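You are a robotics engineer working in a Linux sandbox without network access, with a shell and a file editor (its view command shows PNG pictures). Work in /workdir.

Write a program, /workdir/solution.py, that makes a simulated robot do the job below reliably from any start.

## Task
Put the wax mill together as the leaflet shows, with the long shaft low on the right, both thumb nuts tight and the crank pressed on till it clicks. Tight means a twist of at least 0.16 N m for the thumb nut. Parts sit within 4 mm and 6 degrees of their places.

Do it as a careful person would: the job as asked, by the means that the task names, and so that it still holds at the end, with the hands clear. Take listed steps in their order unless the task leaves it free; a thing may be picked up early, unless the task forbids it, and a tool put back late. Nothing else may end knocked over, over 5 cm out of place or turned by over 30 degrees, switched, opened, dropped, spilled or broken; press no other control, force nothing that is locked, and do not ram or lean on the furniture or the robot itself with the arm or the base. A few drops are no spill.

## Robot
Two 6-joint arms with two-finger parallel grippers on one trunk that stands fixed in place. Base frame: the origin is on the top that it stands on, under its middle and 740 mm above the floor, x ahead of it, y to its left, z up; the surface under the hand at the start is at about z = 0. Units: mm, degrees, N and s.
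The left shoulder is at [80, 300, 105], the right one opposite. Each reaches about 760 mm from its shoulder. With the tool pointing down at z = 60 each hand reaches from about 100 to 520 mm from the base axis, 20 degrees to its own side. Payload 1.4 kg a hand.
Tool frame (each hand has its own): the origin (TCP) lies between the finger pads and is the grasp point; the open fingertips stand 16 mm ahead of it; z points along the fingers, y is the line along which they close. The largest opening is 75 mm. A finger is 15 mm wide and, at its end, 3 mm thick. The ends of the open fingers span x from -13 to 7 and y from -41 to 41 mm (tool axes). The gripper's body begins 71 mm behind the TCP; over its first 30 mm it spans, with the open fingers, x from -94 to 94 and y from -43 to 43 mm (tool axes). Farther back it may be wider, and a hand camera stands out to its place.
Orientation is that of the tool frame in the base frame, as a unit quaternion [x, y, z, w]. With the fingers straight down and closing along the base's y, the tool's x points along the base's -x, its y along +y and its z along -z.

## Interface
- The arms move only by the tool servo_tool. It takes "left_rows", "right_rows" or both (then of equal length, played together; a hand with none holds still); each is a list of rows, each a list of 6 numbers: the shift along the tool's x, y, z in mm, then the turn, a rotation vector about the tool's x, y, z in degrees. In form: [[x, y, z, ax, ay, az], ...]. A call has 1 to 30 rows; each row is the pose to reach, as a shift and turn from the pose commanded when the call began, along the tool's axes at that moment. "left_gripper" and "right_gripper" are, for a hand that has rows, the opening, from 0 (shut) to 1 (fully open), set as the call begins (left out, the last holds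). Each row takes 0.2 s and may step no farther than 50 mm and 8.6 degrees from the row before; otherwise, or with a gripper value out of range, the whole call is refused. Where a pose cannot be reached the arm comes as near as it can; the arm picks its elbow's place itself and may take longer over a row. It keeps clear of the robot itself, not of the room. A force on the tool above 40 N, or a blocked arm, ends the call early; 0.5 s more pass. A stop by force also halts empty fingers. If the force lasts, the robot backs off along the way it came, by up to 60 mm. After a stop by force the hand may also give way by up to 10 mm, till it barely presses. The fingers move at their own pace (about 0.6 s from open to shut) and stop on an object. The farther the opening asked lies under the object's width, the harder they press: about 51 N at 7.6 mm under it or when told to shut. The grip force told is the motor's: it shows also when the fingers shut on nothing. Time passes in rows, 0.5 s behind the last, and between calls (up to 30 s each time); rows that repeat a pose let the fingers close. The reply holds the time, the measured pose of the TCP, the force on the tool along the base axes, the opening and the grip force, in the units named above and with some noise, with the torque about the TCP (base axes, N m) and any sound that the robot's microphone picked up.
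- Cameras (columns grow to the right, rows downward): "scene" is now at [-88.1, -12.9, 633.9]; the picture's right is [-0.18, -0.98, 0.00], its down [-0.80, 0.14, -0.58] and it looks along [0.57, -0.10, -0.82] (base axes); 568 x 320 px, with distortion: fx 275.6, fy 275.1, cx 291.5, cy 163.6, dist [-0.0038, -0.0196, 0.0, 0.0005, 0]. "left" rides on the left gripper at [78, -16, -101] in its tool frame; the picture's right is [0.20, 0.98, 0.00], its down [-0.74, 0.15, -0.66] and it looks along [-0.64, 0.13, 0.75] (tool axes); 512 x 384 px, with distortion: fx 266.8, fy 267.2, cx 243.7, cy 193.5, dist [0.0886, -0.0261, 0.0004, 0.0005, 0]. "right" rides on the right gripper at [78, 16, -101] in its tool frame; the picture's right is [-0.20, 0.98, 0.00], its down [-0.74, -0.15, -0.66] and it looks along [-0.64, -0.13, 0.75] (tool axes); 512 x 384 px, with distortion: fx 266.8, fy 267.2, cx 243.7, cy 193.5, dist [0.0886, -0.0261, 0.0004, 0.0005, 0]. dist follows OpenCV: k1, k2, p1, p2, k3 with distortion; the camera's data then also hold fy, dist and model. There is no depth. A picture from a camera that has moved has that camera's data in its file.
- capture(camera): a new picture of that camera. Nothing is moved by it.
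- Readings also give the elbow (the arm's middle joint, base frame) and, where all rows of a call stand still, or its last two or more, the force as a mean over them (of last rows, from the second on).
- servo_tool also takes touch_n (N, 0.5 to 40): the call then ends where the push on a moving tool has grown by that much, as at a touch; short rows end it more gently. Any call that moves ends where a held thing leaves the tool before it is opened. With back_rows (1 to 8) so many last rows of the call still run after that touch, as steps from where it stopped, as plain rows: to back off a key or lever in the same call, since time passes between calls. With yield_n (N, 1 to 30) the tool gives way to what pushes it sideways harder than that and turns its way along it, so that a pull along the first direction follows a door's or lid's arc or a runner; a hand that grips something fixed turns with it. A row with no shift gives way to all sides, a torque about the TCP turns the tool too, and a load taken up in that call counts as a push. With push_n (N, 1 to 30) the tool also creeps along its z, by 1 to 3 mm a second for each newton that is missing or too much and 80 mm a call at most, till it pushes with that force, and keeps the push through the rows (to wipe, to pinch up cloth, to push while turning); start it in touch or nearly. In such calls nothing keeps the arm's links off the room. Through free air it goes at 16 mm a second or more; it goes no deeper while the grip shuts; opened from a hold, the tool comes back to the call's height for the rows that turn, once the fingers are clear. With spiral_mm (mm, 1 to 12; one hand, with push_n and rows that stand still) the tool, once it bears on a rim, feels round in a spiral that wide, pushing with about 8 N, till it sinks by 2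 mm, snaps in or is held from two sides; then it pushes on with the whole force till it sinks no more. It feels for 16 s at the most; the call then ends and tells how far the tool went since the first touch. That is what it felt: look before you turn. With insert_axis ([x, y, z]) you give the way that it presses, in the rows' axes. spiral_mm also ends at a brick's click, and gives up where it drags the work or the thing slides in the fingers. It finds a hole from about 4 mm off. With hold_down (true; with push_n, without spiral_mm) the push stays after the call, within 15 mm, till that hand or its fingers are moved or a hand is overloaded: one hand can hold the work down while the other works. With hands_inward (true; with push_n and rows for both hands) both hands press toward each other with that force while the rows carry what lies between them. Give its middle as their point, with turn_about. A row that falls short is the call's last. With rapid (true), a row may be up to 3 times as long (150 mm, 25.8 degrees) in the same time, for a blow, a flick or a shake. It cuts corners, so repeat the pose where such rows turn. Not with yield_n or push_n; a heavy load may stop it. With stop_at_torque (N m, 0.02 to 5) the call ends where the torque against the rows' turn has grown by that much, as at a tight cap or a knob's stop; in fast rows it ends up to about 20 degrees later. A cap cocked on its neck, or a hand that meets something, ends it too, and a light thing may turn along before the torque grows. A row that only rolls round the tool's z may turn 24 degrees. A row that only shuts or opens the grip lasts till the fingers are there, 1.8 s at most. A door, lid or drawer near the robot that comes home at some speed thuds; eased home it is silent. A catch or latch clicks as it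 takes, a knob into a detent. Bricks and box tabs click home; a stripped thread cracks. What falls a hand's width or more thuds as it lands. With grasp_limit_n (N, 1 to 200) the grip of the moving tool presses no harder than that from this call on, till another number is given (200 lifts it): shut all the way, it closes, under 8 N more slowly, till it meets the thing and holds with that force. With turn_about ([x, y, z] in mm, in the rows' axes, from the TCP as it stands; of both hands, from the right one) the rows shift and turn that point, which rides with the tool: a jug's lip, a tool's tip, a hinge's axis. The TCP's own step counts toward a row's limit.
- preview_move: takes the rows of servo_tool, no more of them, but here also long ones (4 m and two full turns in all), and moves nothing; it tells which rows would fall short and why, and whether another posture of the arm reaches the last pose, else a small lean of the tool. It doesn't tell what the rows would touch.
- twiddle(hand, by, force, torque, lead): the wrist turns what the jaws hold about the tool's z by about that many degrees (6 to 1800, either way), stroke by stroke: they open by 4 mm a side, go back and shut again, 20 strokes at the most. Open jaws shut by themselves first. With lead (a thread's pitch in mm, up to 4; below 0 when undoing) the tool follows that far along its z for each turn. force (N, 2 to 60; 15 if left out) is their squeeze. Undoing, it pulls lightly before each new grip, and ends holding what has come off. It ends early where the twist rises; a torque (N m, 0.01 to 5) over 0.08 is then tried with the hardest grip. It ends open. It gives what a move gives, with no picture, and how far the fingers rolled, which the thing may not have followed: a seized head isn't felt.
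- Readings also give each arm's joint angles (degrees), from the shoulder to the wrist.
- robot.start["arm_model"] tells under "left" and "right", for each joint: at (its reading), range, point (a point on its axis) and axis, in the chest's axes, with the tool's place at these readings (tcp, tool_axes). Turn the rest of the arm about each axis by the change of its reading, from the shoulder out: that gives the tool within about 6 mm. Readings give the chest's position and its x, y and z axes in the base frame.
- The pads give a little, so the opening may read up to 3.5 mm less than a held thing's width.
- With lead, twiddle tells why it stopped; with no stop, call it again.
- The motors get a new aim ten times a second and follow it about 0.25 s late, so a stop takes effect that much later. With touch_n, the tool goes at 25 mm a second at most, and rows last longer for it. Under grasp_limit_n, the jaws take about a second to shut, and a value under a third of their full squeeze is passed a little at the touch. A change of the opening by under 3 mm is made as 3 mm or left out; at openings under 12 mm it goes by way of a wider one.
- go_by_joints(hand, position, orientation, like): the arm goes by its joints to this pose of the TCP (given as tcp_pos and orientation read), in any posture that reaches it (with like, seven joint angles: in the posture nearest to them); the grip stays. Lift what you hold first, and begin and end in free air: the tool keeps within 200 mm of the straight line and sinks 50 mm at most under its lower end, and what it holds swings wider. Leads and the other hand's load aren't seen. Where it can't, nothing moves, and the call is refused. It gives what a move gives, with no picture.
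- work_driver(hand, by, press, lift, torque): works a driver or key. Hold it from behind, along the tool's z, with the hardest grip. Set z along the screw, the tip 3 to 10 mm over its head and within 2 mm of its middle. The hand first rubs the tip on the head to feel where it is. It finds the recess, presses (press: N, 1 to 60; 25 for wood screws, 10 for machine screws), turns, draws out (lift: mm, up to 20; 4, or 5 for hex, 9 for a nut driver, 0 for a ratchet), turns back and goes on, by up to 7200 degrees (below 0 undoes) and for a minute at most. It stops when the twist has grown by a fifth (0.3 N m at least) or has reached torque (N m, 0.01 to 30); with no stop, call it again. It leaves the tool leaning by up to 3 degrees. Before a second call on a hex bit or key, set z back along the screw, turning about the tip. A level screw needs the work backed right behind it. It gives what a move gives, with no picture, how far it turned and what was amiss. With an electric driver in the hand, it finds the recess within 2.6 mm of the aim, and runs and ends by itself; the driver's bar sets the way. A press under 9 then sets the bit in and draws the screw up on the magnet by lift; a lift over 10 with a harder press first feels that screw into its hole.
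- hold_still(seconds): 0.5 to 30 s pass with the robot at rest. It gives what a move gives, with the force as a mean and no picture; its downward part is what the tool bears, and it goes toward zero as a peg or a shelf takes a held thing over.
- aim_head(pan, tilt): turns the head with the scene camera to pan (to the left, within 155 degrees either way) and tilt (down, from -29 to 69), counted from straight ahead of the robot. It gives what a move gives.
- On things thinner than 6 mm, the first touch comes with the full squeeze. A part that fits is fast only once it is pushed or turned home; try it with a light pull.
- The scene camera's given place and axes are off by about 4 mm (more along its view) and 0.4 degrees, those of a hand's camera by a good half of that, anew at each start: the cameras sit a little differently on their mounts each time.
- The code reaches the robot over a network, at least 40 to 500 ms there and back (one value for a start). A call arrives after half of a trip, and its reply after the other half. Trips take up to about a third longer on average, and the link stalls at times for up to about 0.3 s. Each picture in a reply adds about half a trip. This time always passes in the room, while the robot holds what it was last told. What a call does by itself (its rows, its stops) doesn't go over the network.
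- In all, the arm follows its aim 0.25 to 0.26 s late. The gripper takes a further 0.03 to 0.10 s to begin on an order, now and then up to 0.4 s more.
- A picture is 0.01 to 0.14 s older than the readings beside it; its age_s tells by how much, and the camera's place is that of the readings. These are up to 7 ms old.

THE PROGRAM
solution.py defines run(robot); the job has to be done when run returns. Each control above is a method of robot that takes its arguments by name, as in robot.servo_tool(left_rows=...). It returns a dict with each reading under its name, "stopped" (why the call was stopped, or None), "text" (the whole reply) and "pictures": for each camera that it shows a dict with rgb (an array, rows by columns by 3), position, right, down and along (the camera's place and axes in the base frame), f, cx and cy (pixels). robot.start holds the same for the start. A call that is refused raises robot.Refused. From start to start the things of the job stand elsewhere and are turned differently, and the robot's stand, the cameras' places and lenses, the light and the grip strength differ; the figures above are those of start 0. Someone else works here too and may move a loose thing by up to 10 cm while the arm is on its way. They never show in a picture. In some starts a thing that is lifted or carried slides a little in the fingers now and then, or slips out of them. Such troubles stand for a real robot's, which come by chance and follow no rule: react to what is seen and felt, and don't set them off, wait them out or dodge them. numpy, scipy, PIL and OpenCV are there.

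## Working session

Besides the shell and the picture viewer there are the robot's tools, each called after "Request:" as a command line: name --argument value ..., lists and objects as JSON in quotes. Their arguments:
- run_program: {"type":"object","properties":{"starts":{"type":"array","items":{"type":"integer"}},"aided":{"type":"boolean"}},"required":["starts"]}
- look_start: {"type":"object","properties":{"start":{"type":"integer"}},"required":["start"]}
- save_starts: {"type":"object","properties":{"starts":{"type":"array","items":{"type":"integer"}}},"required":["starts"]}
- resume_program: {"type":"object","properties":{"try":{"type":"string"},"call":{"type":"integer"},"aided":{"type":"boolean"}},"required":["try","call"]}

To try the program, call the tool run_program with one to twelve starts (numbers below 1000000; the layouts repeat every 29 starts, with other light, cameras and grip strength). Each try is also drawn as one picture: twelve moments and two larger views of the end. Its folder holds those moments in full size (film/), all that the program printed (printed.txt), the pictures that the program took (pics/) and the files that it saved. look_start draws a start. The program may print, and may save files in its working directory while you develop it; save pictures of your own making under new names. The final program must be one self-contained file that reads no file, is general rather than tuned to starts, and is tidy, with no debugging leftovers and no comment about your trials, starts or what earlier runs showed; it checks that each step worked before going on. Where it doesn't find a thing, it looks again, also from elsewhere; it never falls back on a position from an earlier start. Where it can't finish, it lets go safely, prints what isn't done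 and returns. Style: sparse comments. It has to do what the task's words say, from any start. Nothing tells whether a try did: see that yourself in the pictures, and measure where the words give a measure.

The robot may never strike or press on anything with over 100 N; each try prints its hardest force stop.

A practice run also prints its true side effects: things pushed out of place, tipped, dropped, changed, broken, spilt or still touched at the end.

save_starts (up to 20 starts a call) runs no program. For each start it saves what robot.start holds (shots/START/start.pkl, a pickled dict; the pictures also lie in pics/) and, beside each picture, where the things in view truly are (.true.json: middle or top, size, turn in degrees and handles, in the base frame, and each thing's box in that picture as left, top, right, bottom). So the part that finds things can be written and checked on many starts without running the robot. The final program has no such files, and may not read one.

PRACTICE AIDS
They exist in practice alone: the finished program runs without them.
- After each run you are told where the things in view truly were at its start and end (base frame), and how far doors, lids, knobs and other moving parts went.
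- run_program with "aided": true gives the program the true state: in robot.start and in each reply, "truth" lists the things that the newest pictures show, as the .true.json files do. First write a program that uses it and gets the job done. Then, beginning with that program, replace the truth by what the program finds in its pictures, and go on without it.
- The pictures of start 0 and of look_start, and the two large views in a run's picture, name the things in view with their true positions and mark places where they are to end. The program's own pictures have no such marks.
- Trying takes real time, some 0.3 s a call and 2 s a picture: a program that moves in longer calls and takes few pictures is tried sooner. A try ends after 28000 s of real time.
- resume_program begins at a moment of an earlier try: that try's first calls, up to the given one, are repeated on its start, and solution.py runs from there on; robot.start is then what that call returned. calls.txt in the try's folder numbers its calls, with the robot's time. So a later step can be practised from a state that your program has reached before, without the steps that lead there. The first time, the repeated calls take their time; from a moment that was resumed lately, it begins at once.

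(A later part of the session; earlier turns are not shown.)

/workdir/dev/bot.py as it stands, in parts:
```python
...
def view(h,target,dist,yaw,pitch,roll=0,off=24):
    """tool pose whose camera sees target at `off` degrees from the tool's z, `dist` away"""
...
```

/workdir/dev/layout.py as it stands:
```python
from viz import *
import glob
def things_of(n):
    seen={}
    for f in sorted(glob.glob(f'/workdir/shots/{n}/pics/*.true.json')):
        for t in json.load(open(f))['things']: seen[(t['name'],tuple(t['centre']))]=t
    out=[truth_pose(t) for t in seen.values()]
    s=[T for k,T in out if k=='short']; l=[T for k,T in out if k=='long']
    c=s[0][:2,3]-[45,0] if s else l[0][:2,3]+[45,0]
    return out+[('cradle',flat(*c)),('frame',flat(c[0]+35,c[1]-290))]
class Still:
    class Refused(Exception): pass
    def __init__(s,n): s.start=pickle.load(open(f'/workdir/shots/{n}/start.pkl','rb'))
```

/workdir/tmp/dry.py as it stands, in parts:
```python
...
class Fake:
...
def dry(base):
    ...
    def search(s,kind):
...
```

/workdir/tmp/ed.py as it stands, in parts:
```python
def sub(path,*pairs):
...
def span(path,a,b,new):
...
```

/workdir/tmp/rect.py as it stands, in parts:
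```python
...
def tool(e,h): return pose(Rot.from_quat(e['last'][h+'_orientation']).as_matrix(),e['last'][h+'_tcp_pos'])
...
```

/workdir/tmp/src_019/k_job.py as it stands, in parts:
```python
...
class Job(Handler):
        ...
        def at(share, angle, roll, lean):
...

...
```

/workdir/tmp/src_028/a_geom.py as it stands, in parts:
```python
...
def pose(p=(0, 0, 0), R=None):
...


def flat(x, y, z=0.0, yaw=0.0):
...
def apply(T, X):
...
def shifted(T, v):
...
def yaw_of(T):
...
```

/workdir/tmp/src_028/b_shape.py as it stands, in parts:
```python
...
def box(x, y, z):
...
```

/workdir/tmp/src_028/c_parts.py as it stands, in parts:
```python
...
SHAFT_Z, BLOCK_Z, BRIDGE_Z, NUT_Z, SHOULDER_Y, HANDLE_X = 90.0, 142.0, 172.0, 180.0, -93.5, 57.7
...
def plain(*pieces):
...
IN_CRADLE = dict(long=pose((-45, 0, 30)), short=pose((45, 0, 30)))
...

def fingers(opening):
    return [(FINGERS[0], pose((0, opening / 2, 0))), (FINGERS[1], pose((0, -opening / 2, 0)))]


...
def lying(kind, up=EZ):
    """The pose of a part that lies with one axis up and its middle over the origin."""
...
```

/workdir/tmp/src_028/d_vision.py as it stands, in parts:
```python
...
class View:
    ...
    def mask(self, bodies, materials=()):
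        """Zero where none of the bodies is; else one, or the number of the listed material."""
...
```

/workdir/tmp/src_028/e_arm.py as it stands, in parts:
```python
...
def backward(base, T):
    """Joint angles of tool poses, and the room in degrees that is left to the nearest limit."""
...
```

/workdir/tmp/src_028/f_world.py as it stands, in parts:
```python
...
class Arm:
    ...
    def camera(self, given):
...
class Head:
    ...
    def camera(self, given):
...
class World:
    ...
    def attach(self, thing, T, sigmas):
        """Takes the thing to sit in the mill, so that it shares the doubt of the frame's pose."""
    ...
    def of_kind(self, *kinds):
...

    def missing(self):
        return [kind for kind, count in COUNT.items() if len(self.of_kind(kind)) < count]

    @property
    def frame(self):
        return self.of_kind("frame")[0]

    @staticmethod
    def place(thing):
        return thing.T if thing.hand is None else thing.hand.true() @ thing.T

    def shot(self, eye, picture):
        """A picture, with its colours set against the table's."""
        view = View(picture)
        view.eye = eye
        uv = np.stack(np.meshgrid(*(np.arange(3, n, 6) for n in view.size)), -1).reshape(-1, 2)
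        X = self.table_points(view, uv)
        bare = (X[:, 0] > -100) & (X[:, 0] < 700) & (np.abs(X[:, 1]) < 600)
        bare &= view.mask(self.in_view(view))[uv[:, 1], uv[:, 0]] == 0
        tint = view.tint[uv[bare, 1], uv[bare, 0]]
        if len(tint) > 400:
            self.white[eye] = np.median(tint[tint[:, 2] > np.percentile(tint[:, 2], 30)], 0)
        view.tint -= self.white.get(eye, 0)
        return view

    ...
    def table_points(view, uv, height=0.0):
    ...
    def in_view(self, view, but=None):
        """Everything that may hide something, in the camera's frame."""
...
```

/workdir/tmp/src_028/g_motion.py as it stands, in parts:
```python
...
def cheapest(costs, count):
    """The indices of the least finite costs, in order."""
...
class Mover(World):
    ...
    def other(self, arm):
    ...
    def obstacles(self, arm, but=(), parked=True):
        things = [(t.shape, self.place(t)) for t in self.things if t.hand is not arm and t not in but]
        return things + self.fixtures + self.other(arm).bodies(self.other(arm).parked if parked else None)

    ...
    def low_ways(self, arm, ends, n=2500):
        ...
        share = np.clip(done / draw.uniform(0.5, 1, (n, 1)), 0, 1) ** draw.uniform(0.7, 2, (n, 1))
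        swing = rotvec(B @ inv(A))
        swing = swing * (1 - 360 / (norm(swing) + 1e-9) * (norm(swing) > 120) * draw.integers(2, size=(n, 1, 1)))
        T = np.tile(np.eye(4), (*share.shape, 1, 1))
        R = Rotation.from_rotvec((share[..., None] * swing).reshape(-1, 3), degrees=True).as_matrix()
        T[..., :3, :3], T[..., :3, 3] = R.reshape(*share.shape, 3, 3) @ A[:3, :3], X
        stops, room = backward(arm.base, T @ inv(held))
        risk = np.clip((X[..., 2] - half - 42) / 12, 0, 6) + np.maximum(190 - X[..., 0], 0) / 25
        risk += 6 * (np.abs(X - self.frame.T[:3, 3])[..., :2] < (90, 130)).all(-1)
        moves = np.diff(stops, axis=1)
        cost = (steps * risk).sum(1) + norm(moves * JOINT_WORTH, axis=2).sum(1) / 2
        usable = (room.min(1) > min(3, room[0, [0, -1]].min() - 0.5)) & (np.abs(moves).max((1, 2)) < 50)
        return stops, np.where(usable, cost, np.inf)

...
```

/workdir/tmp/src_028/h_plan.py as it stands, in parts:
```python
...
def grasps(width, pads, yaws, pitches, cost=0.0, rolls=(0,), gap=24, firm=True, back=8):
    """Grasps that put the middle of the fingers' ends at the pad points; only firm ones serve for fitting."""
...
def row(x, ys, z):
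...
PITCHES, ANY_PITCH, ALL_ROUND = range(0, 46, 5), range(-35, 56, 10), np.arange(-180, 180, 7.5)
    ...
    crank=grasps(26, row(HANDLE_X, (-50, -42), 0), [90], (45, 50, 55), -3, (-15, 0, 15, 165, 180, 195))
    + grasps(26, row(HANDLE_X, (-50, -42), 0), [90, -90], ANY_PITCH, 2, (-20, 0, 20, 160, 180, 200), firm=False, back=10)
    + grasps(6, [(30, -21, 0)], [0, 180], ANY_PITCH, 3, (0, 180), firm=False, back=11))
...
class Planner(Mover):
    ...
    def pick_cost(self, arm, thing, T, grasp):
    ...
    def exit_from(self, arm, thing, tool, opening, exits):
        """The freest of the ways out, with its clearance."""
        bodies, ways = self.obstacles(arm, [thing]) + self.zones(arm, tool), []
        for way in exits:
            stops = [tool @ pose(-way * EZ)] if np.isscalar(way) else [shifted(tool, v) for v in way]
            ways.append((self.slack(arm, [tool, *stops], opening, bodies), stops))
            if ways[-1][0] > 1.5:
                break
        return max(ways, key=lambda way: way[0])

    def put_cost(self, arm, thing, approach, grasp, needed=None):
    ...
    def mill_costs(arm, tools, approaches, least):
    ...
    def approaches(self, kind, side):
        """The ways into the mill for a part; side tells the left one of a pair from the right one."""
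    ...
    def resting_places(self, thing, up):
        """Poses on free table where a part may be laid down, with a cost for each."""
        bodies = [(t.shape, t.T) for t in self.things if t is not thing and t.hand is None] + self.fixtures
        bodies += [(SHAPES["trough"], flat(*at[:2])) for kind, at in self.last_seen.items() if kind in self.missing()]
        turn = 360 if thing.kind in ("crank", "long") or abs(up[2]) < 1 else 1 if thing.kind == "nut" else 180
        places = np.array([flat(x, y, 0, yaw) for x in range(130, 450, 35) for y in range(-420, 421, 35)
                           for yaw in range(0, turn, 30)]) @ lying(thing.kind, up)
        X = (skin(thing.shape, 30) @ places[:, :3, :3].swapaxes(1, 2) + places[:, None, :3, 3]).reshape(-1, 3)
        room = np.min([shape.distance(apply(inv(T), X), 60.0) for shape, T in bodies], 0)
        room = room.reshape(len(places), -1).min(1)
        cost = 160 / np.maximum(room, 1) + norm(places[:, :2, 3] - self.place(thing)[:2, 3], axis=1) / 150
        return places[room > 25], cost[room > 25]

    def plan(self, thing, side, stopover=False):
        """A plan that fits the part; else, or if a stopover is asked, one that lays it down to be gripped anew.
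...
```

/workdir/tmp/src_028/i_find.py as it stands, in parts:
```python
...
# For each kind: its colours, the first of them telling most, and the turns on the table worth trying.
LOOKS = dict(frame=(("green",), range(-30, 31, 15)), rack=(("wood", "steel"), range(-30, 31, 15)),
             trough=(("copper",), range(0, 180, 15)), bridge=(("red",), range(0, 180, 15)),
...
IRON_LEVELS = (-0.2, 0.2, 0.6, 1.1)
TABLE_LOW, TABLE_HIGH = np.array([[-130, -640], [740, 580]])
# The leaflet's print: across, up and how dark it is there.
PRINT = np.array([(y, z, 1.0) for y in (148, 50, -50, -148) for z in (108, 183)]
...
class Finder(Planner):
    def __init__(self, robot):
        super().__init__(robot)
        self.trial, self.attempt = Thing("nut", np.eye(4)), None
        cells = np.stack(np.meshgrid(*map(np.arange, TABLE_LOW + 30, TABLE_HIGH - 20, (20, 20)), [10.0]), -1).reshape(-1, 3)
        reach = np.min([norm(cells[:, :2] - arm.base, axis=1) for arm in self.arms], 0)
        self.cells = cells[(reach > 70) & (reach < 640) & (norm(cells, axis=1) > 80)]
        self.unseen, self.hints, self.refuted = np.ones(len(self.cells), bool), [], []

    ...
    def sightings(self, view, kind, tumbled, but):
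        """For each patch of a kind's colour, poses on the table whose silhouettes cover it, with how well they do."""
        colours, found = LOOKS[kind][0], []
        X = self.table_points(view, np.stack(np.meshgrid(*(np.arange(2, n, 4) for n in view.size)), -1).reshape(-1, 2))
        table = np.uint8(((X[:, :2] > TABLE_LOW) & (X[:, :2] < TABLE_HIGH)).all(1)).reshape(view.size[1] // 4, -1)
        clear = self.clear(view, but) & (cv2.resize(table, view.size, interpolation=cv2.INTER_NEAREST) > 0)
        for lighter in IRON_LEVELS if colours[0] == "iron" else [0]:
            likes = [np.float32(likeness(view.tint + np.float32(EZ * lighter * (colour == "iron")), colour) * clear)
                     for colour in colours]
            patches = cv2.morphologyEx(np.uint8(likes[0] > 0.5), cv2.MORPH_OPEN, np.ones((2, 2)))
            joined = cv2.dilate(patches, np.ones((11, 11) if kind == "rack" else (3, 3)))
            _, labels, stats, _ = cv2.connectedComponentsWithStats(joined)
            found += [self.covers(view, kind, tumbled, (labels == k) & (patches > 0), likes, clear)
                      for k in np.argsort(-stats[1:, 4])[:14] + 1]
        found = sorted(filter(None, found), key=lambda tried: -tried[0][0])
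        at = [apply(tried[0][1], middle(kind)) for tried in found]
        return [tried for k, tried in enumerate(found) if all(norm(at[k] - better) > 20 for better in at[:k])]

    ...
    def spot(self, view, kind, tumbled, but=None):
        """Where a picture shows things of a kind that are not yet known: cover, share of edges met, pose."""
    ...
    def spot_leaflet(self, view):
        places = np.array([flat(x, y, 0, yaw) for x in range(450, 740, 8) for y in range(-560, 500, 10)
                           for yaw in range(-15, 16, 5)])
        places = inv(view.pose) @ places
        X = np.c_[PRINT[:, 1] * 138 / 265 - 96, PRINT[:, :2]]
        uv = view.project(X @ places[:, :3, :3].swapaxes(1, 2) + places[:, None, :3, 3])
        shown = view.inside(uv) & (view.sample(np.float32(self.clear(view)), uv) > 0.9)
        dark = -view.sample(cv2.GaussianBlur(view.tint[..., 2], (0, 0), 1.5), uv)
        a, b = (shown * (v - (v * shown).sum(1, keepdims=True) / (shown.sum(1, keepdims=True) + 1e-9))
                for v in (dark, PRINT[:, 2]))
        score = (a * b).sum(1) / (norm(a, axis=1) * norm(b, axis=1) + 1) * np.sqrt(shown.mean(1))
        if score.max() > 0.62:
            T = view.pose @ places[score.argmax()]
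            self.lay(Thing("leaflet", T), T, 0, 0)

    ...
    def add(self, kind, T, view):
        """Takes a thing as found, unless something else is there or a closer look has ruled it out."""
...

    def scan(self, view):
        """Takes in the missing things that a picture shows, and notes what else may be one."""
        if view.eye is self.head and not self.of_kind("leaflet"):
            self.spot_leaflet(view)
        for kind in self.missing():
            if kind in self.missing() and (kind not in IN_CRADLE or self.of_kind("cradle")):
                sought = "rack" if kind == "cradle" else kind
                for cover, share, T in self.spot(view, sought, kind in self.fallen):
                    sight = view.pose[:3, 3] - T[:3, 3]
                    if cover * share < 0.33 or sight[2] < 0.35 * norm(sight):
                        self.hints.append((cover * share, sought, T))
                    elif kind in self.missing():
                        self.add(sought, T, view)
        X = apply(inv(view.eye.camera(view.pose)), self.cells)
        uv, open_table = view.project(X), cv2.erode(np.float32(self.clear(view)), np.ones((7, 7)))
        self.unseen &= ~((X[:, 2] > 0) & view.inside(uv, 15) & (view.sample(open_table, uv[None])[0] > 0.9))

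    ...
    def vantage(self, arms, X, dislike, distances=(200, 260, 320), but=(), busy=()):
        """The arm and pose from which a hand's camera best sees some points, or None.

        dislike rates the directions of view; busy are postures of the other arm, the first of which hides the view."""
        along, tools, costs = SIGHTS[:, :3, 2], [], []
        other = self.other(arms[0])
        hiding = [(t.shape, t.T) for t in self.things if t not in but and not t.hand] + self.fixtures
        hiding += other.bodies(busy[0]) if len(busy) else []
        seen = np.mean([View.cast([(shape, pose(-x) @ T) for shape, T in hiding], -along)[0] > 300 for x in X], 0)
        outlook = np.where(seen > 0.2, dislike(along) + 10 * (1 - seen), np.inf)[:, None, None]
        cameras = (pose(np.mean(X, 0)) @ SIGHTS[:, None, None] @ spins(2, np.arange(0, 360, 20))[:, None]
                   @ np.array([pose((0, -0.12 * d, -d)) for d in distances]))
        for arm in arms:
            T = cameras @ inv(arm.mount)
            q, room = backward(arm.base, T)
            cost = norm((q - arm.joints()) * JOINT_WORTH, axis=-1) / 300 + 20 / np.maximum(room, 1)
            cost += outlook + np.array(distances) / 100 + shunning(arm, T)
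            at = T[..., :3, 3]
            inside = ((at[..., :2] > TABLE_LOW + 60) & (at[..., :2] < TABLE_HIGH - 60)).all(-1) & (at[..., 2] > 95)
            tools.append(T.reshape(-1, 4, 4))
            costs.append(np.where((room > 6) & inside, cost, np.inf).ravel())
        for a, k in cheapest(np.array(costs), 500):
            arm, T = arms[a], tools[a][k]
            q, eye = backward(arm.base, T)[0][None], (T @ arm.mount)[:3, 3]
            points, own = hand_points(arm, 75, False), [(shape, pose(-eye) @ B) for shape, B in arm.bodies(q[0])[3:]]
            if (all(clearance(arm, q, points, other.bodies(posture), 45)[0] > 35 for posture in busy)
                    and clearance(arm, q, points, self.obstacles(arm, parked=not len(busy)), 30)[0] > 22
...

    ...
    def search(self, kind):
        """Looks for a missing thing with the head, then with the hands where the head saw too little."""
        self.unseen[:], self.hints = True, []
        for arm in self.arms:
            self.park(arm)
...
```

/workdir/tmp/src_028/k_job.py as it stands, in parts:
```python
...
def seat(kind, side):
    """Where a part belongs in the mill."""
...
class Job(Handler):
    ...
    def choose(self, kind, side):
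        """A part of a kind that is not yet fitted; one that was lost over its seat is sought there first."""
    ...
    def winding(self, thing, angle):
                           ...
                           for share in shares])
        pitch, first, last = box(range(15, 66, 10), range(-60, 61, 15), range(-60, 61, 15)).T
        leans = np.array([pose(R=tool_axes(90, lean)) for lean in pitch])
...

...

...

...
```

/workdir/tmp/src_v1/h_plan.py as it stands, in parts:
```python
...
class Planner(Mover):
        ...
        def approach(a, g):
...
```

View /workdir/tmp/a.png

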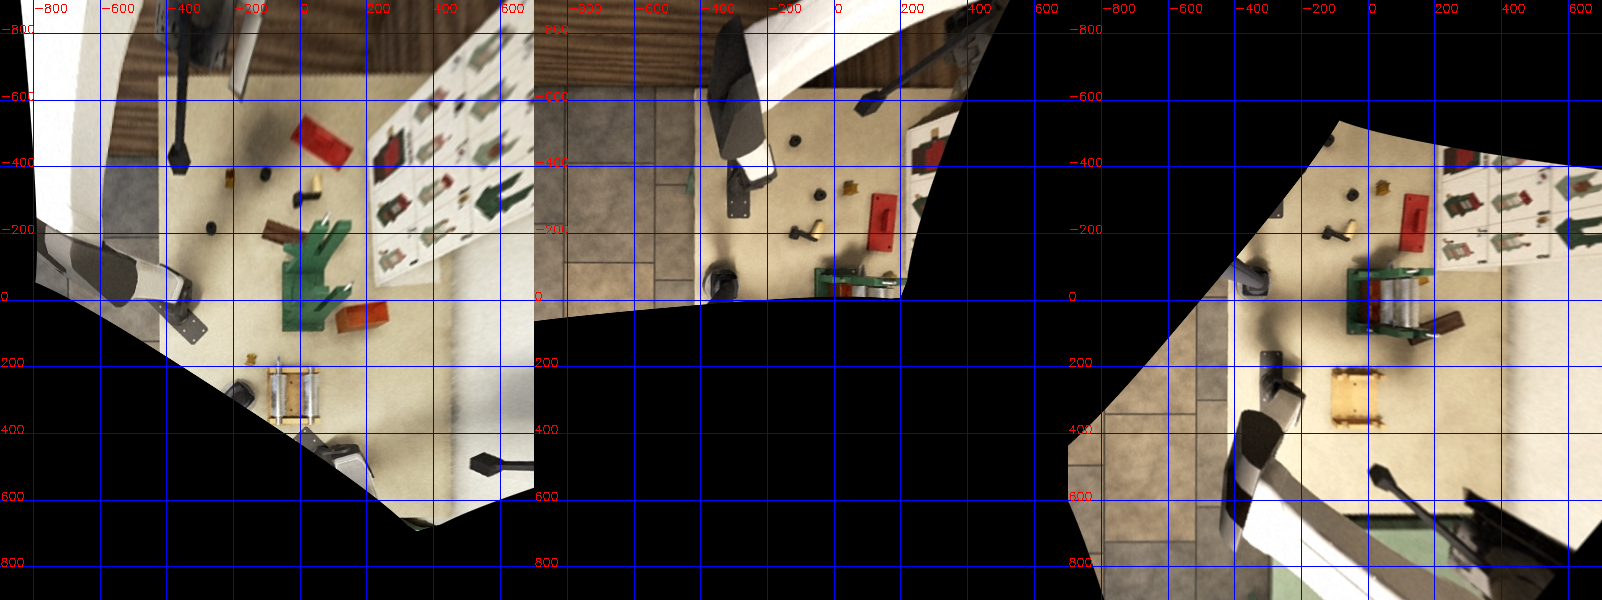

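```bash
cd /workdir && cat > tmp/e.py <<'E'
from ed import *
sub('src/c_parts.py','''

def fingers(opening):''','''# The mill stands in the middle of its bench, whose far edge lies along a wall.
BENCH = np.array([420.0, 640.0])
WALL = plain(box((BENCH[0], 900), (-900, 900), (0, 900)))


def fingers(opening):''')
sub('src/f_world.py','''    @staticmethod
    def place(thing):''','''    def in_mill_axes(self, X):
        return (X - self.frame.T[:3, 3]) @ self.frame.T[:3, :3]

    def inland(self, X):
        """How far points lie inside the bench's edges; till the mill is found, inside the robot's reach."""
        if not self.of_kind("frame"):
            return np.minimum(X[..., 0] + 100, 660 - norm(X[..., :2], axis=-1))
        return (BENCH - np.abs(self.in_mill_axes(X)[..., :2])).min(-1)

    @staticmethod
    def place(thing):''','''        X = self.table_points(view, uv)
        bare = (X[:, 0] > -100) & (X[:, 0] < 700) & (np.abs(X[:, 1]) < 600)
        bare &= view.mask(self.in_view(view))[uv[:, 1], uv[:, 0]] == 0
''','''        bare = (self.inland(self.table_points(view, uv)) > 20) & (view.mask(self.in_view(view))[uv[:, 1], uv[:, 0]] == 0)
''')
sub('src/g_motion.py','''        return things + self.fixtures + self.other(arm)''','''        things += [(WALL, frame.T) for frame in self.of_kind("frame")]
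        return things + self.fixtures + self.other(arm)''',
'''        risk += 6 * (np.abs(X - self.frame.T[:3, 3])[..., :2] < (90, 130)).all(-1)
''','''        risk += 6 * (np.abs(self.in_mill_axes(X)[..., :2]) < (90, 130)).all(-1) + np.maximum(150 - self.inland(X), 0) / 15
''')
sub('src/h_plan.py','''[shifted(tool, v) for v in way]''','''[shifted(tool, self.frame.T[:3, :3] @ v) for v in way]''',
'''            stops = [tool @ pose(-way * EZ)] if np.isscalar(way) else [shifted(tool, self.frame.T[:3, :3] @ v) for v in way]
''','''            shifts = [-way * tool[:3, 2]] if np.isscalar(way) else way @ self.frame.T[:3, :3].T
            stops = [shifted(tool, shift) for shift in shifts]
''','''for x in range(130, 450, 35) for y in range(-420, 421, 35)
                           for yaw in range(0, turn, 30)]) @ lying(thing.kind, up)
''','''for x in range(130, 490, 35) for y in range(-420, 421, 35)
                           if self.inland(np.array([x, y, 0])) > 130 for yaw in range(0, turn, 30)]) @ lying(thing.kind, up)
''','''+ grasps(26, row(HANDLE_X, (-50, -42), 0), [90, -90], ANY_PITCH, 2,''','''+ grasps(26, row(HANDLE_X, (-50, -42), 0), [90, -90], range(-10, 41, 10), 14, (-25, 0, 25, 155, 180, 205))
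    + grasps(26, row(HANDLE_X, (-50, -42), 0), [90, -90], ANY_PITCH, 2,''')
sub('src/i_find.py','''LOOKS = dict(frame=(("green",), range(-30, 31, 15)), rack=(("wood", "steel"), range(-30, 31, 15)),''',
'''LOOKS = dict(frame=(("green",), range(-75, 76, 15)), rack=(("wood", "steel"), range(-75, 76, 15)),''',
'''TABLE_LOW, TABLE_HIGH = np.array([[-130, -640], [740, 580]])
''','',
'''        cells = np.stack(np.meshgrid(*map(np.arange, TABLE_LOW + 30, TABLE_HIGH - 20, (20, 20)), [10.0]), -1).reshape(-1, 3)
''','''        cells = box(range(-200, 760, 20), range(-900, 901, 20), [10])
''','(reach < 640)','(reach < 680)',
'''np.uint8(((X[:, :2] > TABLE_LOW) & (X[:, :2] < TABLE_HIGH)).all(1)).reshape''','''np.uint8(self.inland(X) > -15).reshape''',
'''        places = np.array([flat(x, y, 0, yaw) for x in range(450, 740, 8) for y in range(-560, 500, 10)
                           for yaw in range(-15, 16, 5)])
        places = inv(view.pose) @ places
''','''        places = np.array([flat(x, y, 0, yaw) for x in range(150, 400, 8) for y in range(-500, 500, 10)
                           for yaw in range(-20, 21, 5)])
        places = inv(view.pose) @ self.frame.T @ places
''',
'''            inside = ((at[..., :2] > TABLE_LOW + 60) & (at[..., :2] < TABLE_HIGH - 60)).all(-1) & (at[..., 2] > 95)
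''','''            inside = (self.inland(at) > 50) & (at[..., 2] > 95)
''','''        self.unseen[:], self.hints = True, []
''','''        self.unseen, self.hints = self.inland(self.cells) > 25, []
''')
span('src/i_find.py','    def scan(self, view):','        X = apply(inv(view.eye.camera(view.pose)), self.cells)','''    def take_in(self, view, kind):
        """Adds the missing things of a kind that a picture shows, and notes what else may be one."""
        if kind in self.missing() and (kind not in IN_CRADLE or self.of_kind("cradle")):
            sought = "rack" if kind == "cradle" else kind
            for cover, share, T in self.spot(view, sought, kind in self.fallen):
                sight = view.pose[:3, 3] - T[:3, 3]
                if cover * share < 0.33 or sight[2] < 0.35 * norm(sight):
                    self.hints.append((cover * share, sought, T))
                elif kind in self.missing():
                    self.add(sought, T, view)

    def scan(self, view):
        self.take_in(view, "frame")
        if self.of_kind("frame"):
            if view.eye is self.head and not self.of_kind("leaflet"):
                self.spot_leaflet(view)
            for kind in self.missing():
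                self.take_in(view, kind)
''')
sub('src/k_job.py','box(range(15, 66, 10), range(-60, 61, 15), range(-60, 61, 15)).T','box(range(-15, 66, 10), range(-75, 76, 15), range(-75, 76, 15)).T')
sub('dev/layout.py' if __import__('os').path.exists('dev/layout.py') else 'tmp/layout.py','''    c=s[0][:2,3]-[45,0] if s else l[0][:2,3]+[45,0]
    return out+[('cradle',flat(*c)),('frame',flat(c[0]+35,c[1]-290))]''','''    a=45*(n%29==21); R=flat(0,0,0,a)[:2,:2]
    c=s[0][:2,3]-R@[45,0] if s else l[0][:2,3]+R@[45,0]
    return out+[('cradle',flat(*c,0,a)),('frame',flat(*(c+R@[35,-290]),0,a))]''')
E
./py tmp/e.py; sed -i 's/^for n in \$@; do\(.*\)done/for n in $@; do\1done/' tmp/dryall.sh; (timeout 500 bash tmp/dryall.sh 21 2>&1 | cut -c1-700) ; grep -v "held\|CHECK\|sh0\|stroke\|route\|miss" tmp/dry21/log.txt | cut -c1-150 | head -40
```

```text
start 21 [160 215s] TROUBLE no grasp was found for the bridge ['fetch', 'pick', 'plan', 'plan'] [160 215s] TROUBLE no grasp was found for the bridge ['fetch', 'pick', 'plan', 'plan'] [160 215s] TROUBLE no grasp was found for the bridge ['fetch', 'pick', 'plan', 'plan'] [160 215s] TROUBLE no grasp was found for the bridge ['fetch', 'pick', 'plan', 'plan'] [160 215s] TROUBLE no grasp was found for the bridge ['fetch', 'pick', 'plan', 'plan'] [160 215s] TROUBLE no grasp was found for the bridge ['fetch', 'pick', 'plan', 'plan'] [160 215s] TROUBLE no grasp was found for the bridge ['fetch', 'pick', 'plan', 'plan'] [160 215s] TROUBLE no grasp was found for the bridge ['fetch', 'pick', 'plan', 'pl
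[15 35s] STEP ('trough', 1)
[15 35s] plan trough right w 3 pad [-27.5   0.   37. ] z [0.0, 0.57, -0.82] hop [410. 105.]
[20 42s] plan trough right w 3 pad [-27.5  -0.9  38.2] z [0.0, 0.57, -0.82] hop [410. 105.]
[26 51s] plan trough left w 3 pad [-27.5  -4.   37. ] z [0.0, -0.5, -0.87] final c1.6
[32 64s] plan trough left w 3 pad [-27.5  -3.2  38.3] z [0.0, -0.5, -0.87] final c1.6
[34 72s] watch False right [-193.5 -237.4  324.2] [0.92, -0.39, 0.01]
[34 72s] no watcher for trough
[45 83s] STEP ('long', 1)
[45 83s] plan long left w 44 pad [ 0.  0. -4.] z [0.0, -0.42, -0.91] final c0.0
[50 91s] plan long left w 44 pad [-0.   0.6 -2.6] z [0.0, -0.42, -0.91] final c0.0
[52 100s] watch True right [-184.5 -169.2  215.2] [0.64, 0.64, -0.42]
[77 115s] STEP ('short', 1)
[77 115s] plan short right w 44 pad [ 0.  0. -4.] z [0.0, 0.34, -0.94] final c0.0
[83 127s] plan short right w 44 pad [-0.  -0.5 -2.6] z [0.0, 0.34, -0.94] final c0.0
[86 140s] watch True left [ 72.4 250.6 171.2] [-0.25, -0.95, -0.17]
[105 151s] STEP ('block', 1)
[105 151s] plan block right w 27 pad [ 0.  0. 25.] z [0.5, 0.0, -0.87] final c0.0
[111 164s] plan block right w 27 pad [-0.8  0.  26.3] z [0.5, 0.0, -0.87] final c0.0
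[113 172s] watch True left [-195.6  269.7  187.8] [0.49, -0.85, -0.17]
[132 182s] STEP ('block', -1)
[132 182s] plan block right w 27 pad [ 0.  0. 25.] z [0.57, 0.0, -0.82] final c0.0
[138 193s] plan block right w 27 pad [-0.9  0.  26.2] z [0.57, 0.0, -0.82] final c0.0
[141 205s] watch True left [-76.1 226.1 282.1] [0.45, -0.78, -0.42]
[160 215s] STEP ('bridge', 1)
[160 215s] TROUBLE no grasp was found for the bridge ['fetch', 'pick', 'plan', 'plan']
[160 215s] TROUBLE no grasp was found for the bridge ['fetch', 'pick', 'plan', 'plan']
[160 215s] TROUBLE no grasp was found for the bridge ['fetch', 'pick', 'plan', 'plan']
[160 215s] TROUBLE no grasp was found for the bridge ['fetch', 'pick', 'plan', 'plan']
[160 215s] TROUBLE no grasp was found for the bridge ['fetch', 'pick', 'plan', 'plan']
[160 215s] TROUBLE no grasp was found for the bridge ['fetch', 'pick', 'plan', 'plan']
[160 215s] TROUBLE no grasp was found for the bridge ['fetch', 'pick', 'plan', 'plan']
[160 215s] TROUBLE no grasp was found for the bridge ['fetch', 'pick', 'plan', 'plan']
[160 215s] TROUBLE no grasp was found for the bridge ['fetch', 'pick', 'plan', 'plan']
[160 215s] TROUBLE no grasp was found for the bridge ['fetch', 'pick', 'plan', 'plan']
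[160 215s] GAVE UP ('bridge', 1)
[162 222s] end 20:08 20:08 cpu 46
```

```bash
cd /workdir && cat > tmp/w21.py <<'E'
import os; os.environ['DRY']='/workdir/tmp/dry21'
from dry import *
import dry as D
def world(n,upto,**moves):
    D.n=n; W=dry(Job)(Fake(n)); W.search('frame')
    for k in ('nut','block'):
        while k in W.missing(): W.search(k)
    for kind,side in STEPS[:upto]:
        t=W.choose(kind,side); W.attach(t,W.frame.T@seat(kind,side),[1]*6); t.placed=t.fitted=True
    return W
def tell(W,t,side=1):
    t0=time.time()
    try:
        p=W.plan(t,side); g=p.grasp.T
        return '%s w%d z%s %s (%ds)'%(p.arm.hand[0],p.grasp.width,g[:3,2].round(2).tolist(),'final c%.1f'%p.approach.cost if p.approach.frame else 'hop %s'%p.approach.way[2][:2,3],time.time()-t0)
    except Trouble: return 'FAIL (%ds)'%(time.time()-t0)
E
cat > tmp/t1.py <<'E'
from w21 import *
W=world(21,5); t=W.of_kind('bridge')[0]; arm=W.arms[1]
print(t.T[:3,3],yaw_of(t.T))
for g in grasps(59,[(0,0,20)],[0],range(35,70,5))+grasps(13.6,[(0,0,20)],[90],[0,20],rolls=(-50,50,-40,40)):
    for S in SYMMETRIES['bridge']:
        T=t.T@S@g.T; r=backward(arm.base,np.array([T,T@STANDOFF,LIFT@T]))[1]
        if r[0]>-12: print(g.width,T[:3,2].round(2).tolist(),r,W.pick_cost(arm,t,t.T@S,g))
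for i,(kind,side) in enumerate(STEPS):
    if i<5: continue
    W=world(21,i); ap=W.approaches(kind,side); G=[g for g in GRASPS[kind] if g.firm]; tools=np.array([g.T for g in G])
    for arm in W.arms:
        put=W.mill_costs(arm,tools,ap,4); t=W.choose(kind,side)
        ok=[(g,k) for g,k in cheapest(put,300) if np.isfinite(W.put_cost(arm,t,ap[k],G[g]))]
        print(kind,side,arm.hand,np.isfinite(put).sum(),len(ok),sorted({(G[g].width,*G[g].T[:3,2].round(1).tolist()) for g,k in ok})[:8])
    print('   ',tell(W,t,side))
E
./py tmp/t1.py 2>&1 | cut -c1-300
```

```text
[ 705. -346.    0.] -11.0
59 [0.69, -0.13, -0.71] [10.1 26.   2. ] inf
59 [0.75, -0.15, -0.64] [24.1 38.3 19.3] inf
59 [0.8, -0.16, -0.57] [34.2 48.2 30.6] inf
59 [0.85, -0.17, -0.5] [42.2 56.4 39.5] inf
59 [0.89, -0.17, -0.42] [48.8 63.3 46.7] inf
13.6 [0.75, -0.15, -0.64] [36.8 37.5 34.4] inf
13.6 [0.75, -0.15, -0.64] [25.6 25.4 25.6] inf
13.6 [0.63, -0.12, -0.77] [17.7 29.7 12.3] inf
13.6 [0.63, -0.12, -0.77] [25.2 25.  21.5] inf
13.6 [0.77, 0.2, -0.6] [32.5 31.5 32.5] inf
13.6 [0.64, -0.47, -0.6] [20.2 18.  20.2] inf
13.6 [0.66, 0.22, -0.72] [26.9 31.9 22.4] inf
13.6 [0.53, -0.45, -0.72] [19.2 16.9 15. ] inf
bridge 1 left 9 9 [(13.6, 0.0, 0.6, -0.8), (13.6, 0.0, 0.7, -0.7)]
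bridge 1 right 5 5 [(59, 0.4, 0.0, -0.9), (59, 0.5, 0.0, -0.9), (59, 0.6, 0.0, -0.8), (59, 0.7, 0.0, -0.7)]
    FAIL (1s)
nut 1 left 7 4 [(30, 0.6, 0.0, -0.8), (30, 0.7, 0.0, -0.7)]
nut 1 right 8 5 [(30, 0.6, 0.0, -0.8), (30, 0.7, 0.0, -0.7)]
    r w30 z[0.64, 0.0, -0.77] final c0.0 (0s)
nut -1 left 0 0 []
nut -1 right 9 7 [(30, 0.5, 0.0, -0.9), (30, 0.6, 0.0, -0.8), (30, 0.7, 0.0, -0.7)]
    r w30 z[0.64, 0.0, -0.77] final c0.0 (0s)
board 1 left 235 37 [(48, 0.0, 0.5, -0.9), (48, 0.0, 0.6, -0.8), (48, 0.0, 0.7, -0.7)]
board 1 right 1009 17 [(48, 0.0, 0.2, -1.0), (48, 0.0, 0.3, -1.0), (48, 0.0, 0.3, -0.9), (48, 0.0, 0.4, -0.9)]
    r w48 z[0.0, 0.42, -0.91] final c6.3 (0s)
crank 1 left 24 1 [(26, 0.0, -0.6, -0.8)]
crank 1 right 642 122 [(26, -0.4, -0.5, 0.8), (26, -0.4, -0.3, 0.9), (26, -0.4, -0.2, 0.9), (26, -0.4, -0.0, 0.9), (26, -0.4, 0.2, 0.9), (26, 0.0, -0.3, 0.9), (26, 0.0, -0.2, 1.0), (26, 0.0, 0.0, 1.0)]
    r w26 z[0.0, -0.57, -0.82] hop [ 442.6 -343.9] (2s)
```

```bash
cd /workdir && ls src dev tmp | head -120 && wc -l src/*.py && cat solution.py && cat dev/crankx.py
```

```text
dev:
__pycache__
bench.py
beval.py
bot.py
bview.py
cbench.py
crankx.py
dims.py
exp1.py
exp2.py
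exp3.py
fake.py
harness.py
kfit.py
kin.py
layout.py
par.py
viz.py

src:
__pycache__
a_geom.py
b_shape.py
c_parts.py
d_vision.py
e_arm.py
f_world.py
g_motion.py
h_plan.py
i_find.py
j_hands.py
k_job.py

tmp:
__pycache__
a.png
b.png
b0.txt
b1.txt
built.py
bun.py
c.png
c1.txt
cams.pkl
cases.pkl
ck.py
crop.py
crops.py
cstat.py
d1.txt
d2.txt
dry
dry.py
dry0
dry1
dry10
dry11
dry12
dry13
dry14
dry15
dry16
dry17
dry18
dry19
dry2
dry2.py
dry21
dry3
dry4
dry5
dry6
dry7
dry8
dry9
dryall.sh
e.py
ed.py
fallback_021.py
fallback_021.py.bak
fallback_028.py
fk.py
frame.pkl
hm.py
hv.py
k_job_hub.py
load.txt
log.pkl
m.py
m2.py
mc.py
mc1.txt
mc2.txt
mont.py
near.py
o1.txt
o2.txt
ov.py
ovs.py
pairs.pkl
parts.pkl
prof
q.py
rect.py
res.pkl
self.npy
show.sh
sr.py
src_019
src_023
src_024
src_028
src_v1
src_v2
stiff.pkl
stop_at
t.py
t1.py
t10.py
   101 src/a_geom.py
   105 src/b_shape.py
   151 src/c_parts.py
   207 src/d_vision.py
    53 src/e_arm.py
   241 src/f_world.py
   238 src/g_motion.py
   340 src/h_plan.py
   273 src/i_find.py
   205 src/j_hands.py
   401 src/k_job.py
  2315 total
import sys; sys.path[:0]=['/workdir/dev']
from crankx import *
def run(robot): go(robot)
from harness import *
def go(robot,lat=4,adv=6,hold=1.0,n=10,ff=0.0,wait=0,dither=0):
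    r=robot.start
    def read(r): return pose(r['right_tcp_pos'],Rotation.from_quat(r['right_orientation']).as_matrix())
    held=aim=read(r); u=held[:3,1]*[1,0,1]; u/=norm(u); u*=-np.sign(u[0])
    print('start',held[:3,3],r['right_force'],r['right_opening'],r['right_gripper_force'],r['right_joint angles'])
    for k in range(n):
        T=read(r); err=rotvec(held@inv(T))
        new=shifted(turned(aim,hold*err,aim[:3,3]),adv*EY+lat*u*(k>0))
        rows=[untwist(inv(aim)@X).tolist() for X in lines([aim,new],6)]
        r=robot.servo_tool(right_rows=rows+rows[-1:]*(1+wait)); aim=new; T=read(r)
        extra=[l for l in r['text'].split('\n') if l and not any(l.startswith(p) for p in('time_s','left_','right_','chest','head pan','truth','stops so far'))]
        print(k,'F',r['right_force'],'M',r['right_wrist_torque'],'o',r['right_opening'],'tcp',T[:3,3]-held[:3,3],'rot',rotvec(T@inv(held)),'aim',aim[:3,3]-T[:3,3],rotvec(aim@inv(T)),' '.join(extra)[:200])
        if r['stopped'] or 'heard' in r['text']: break
```

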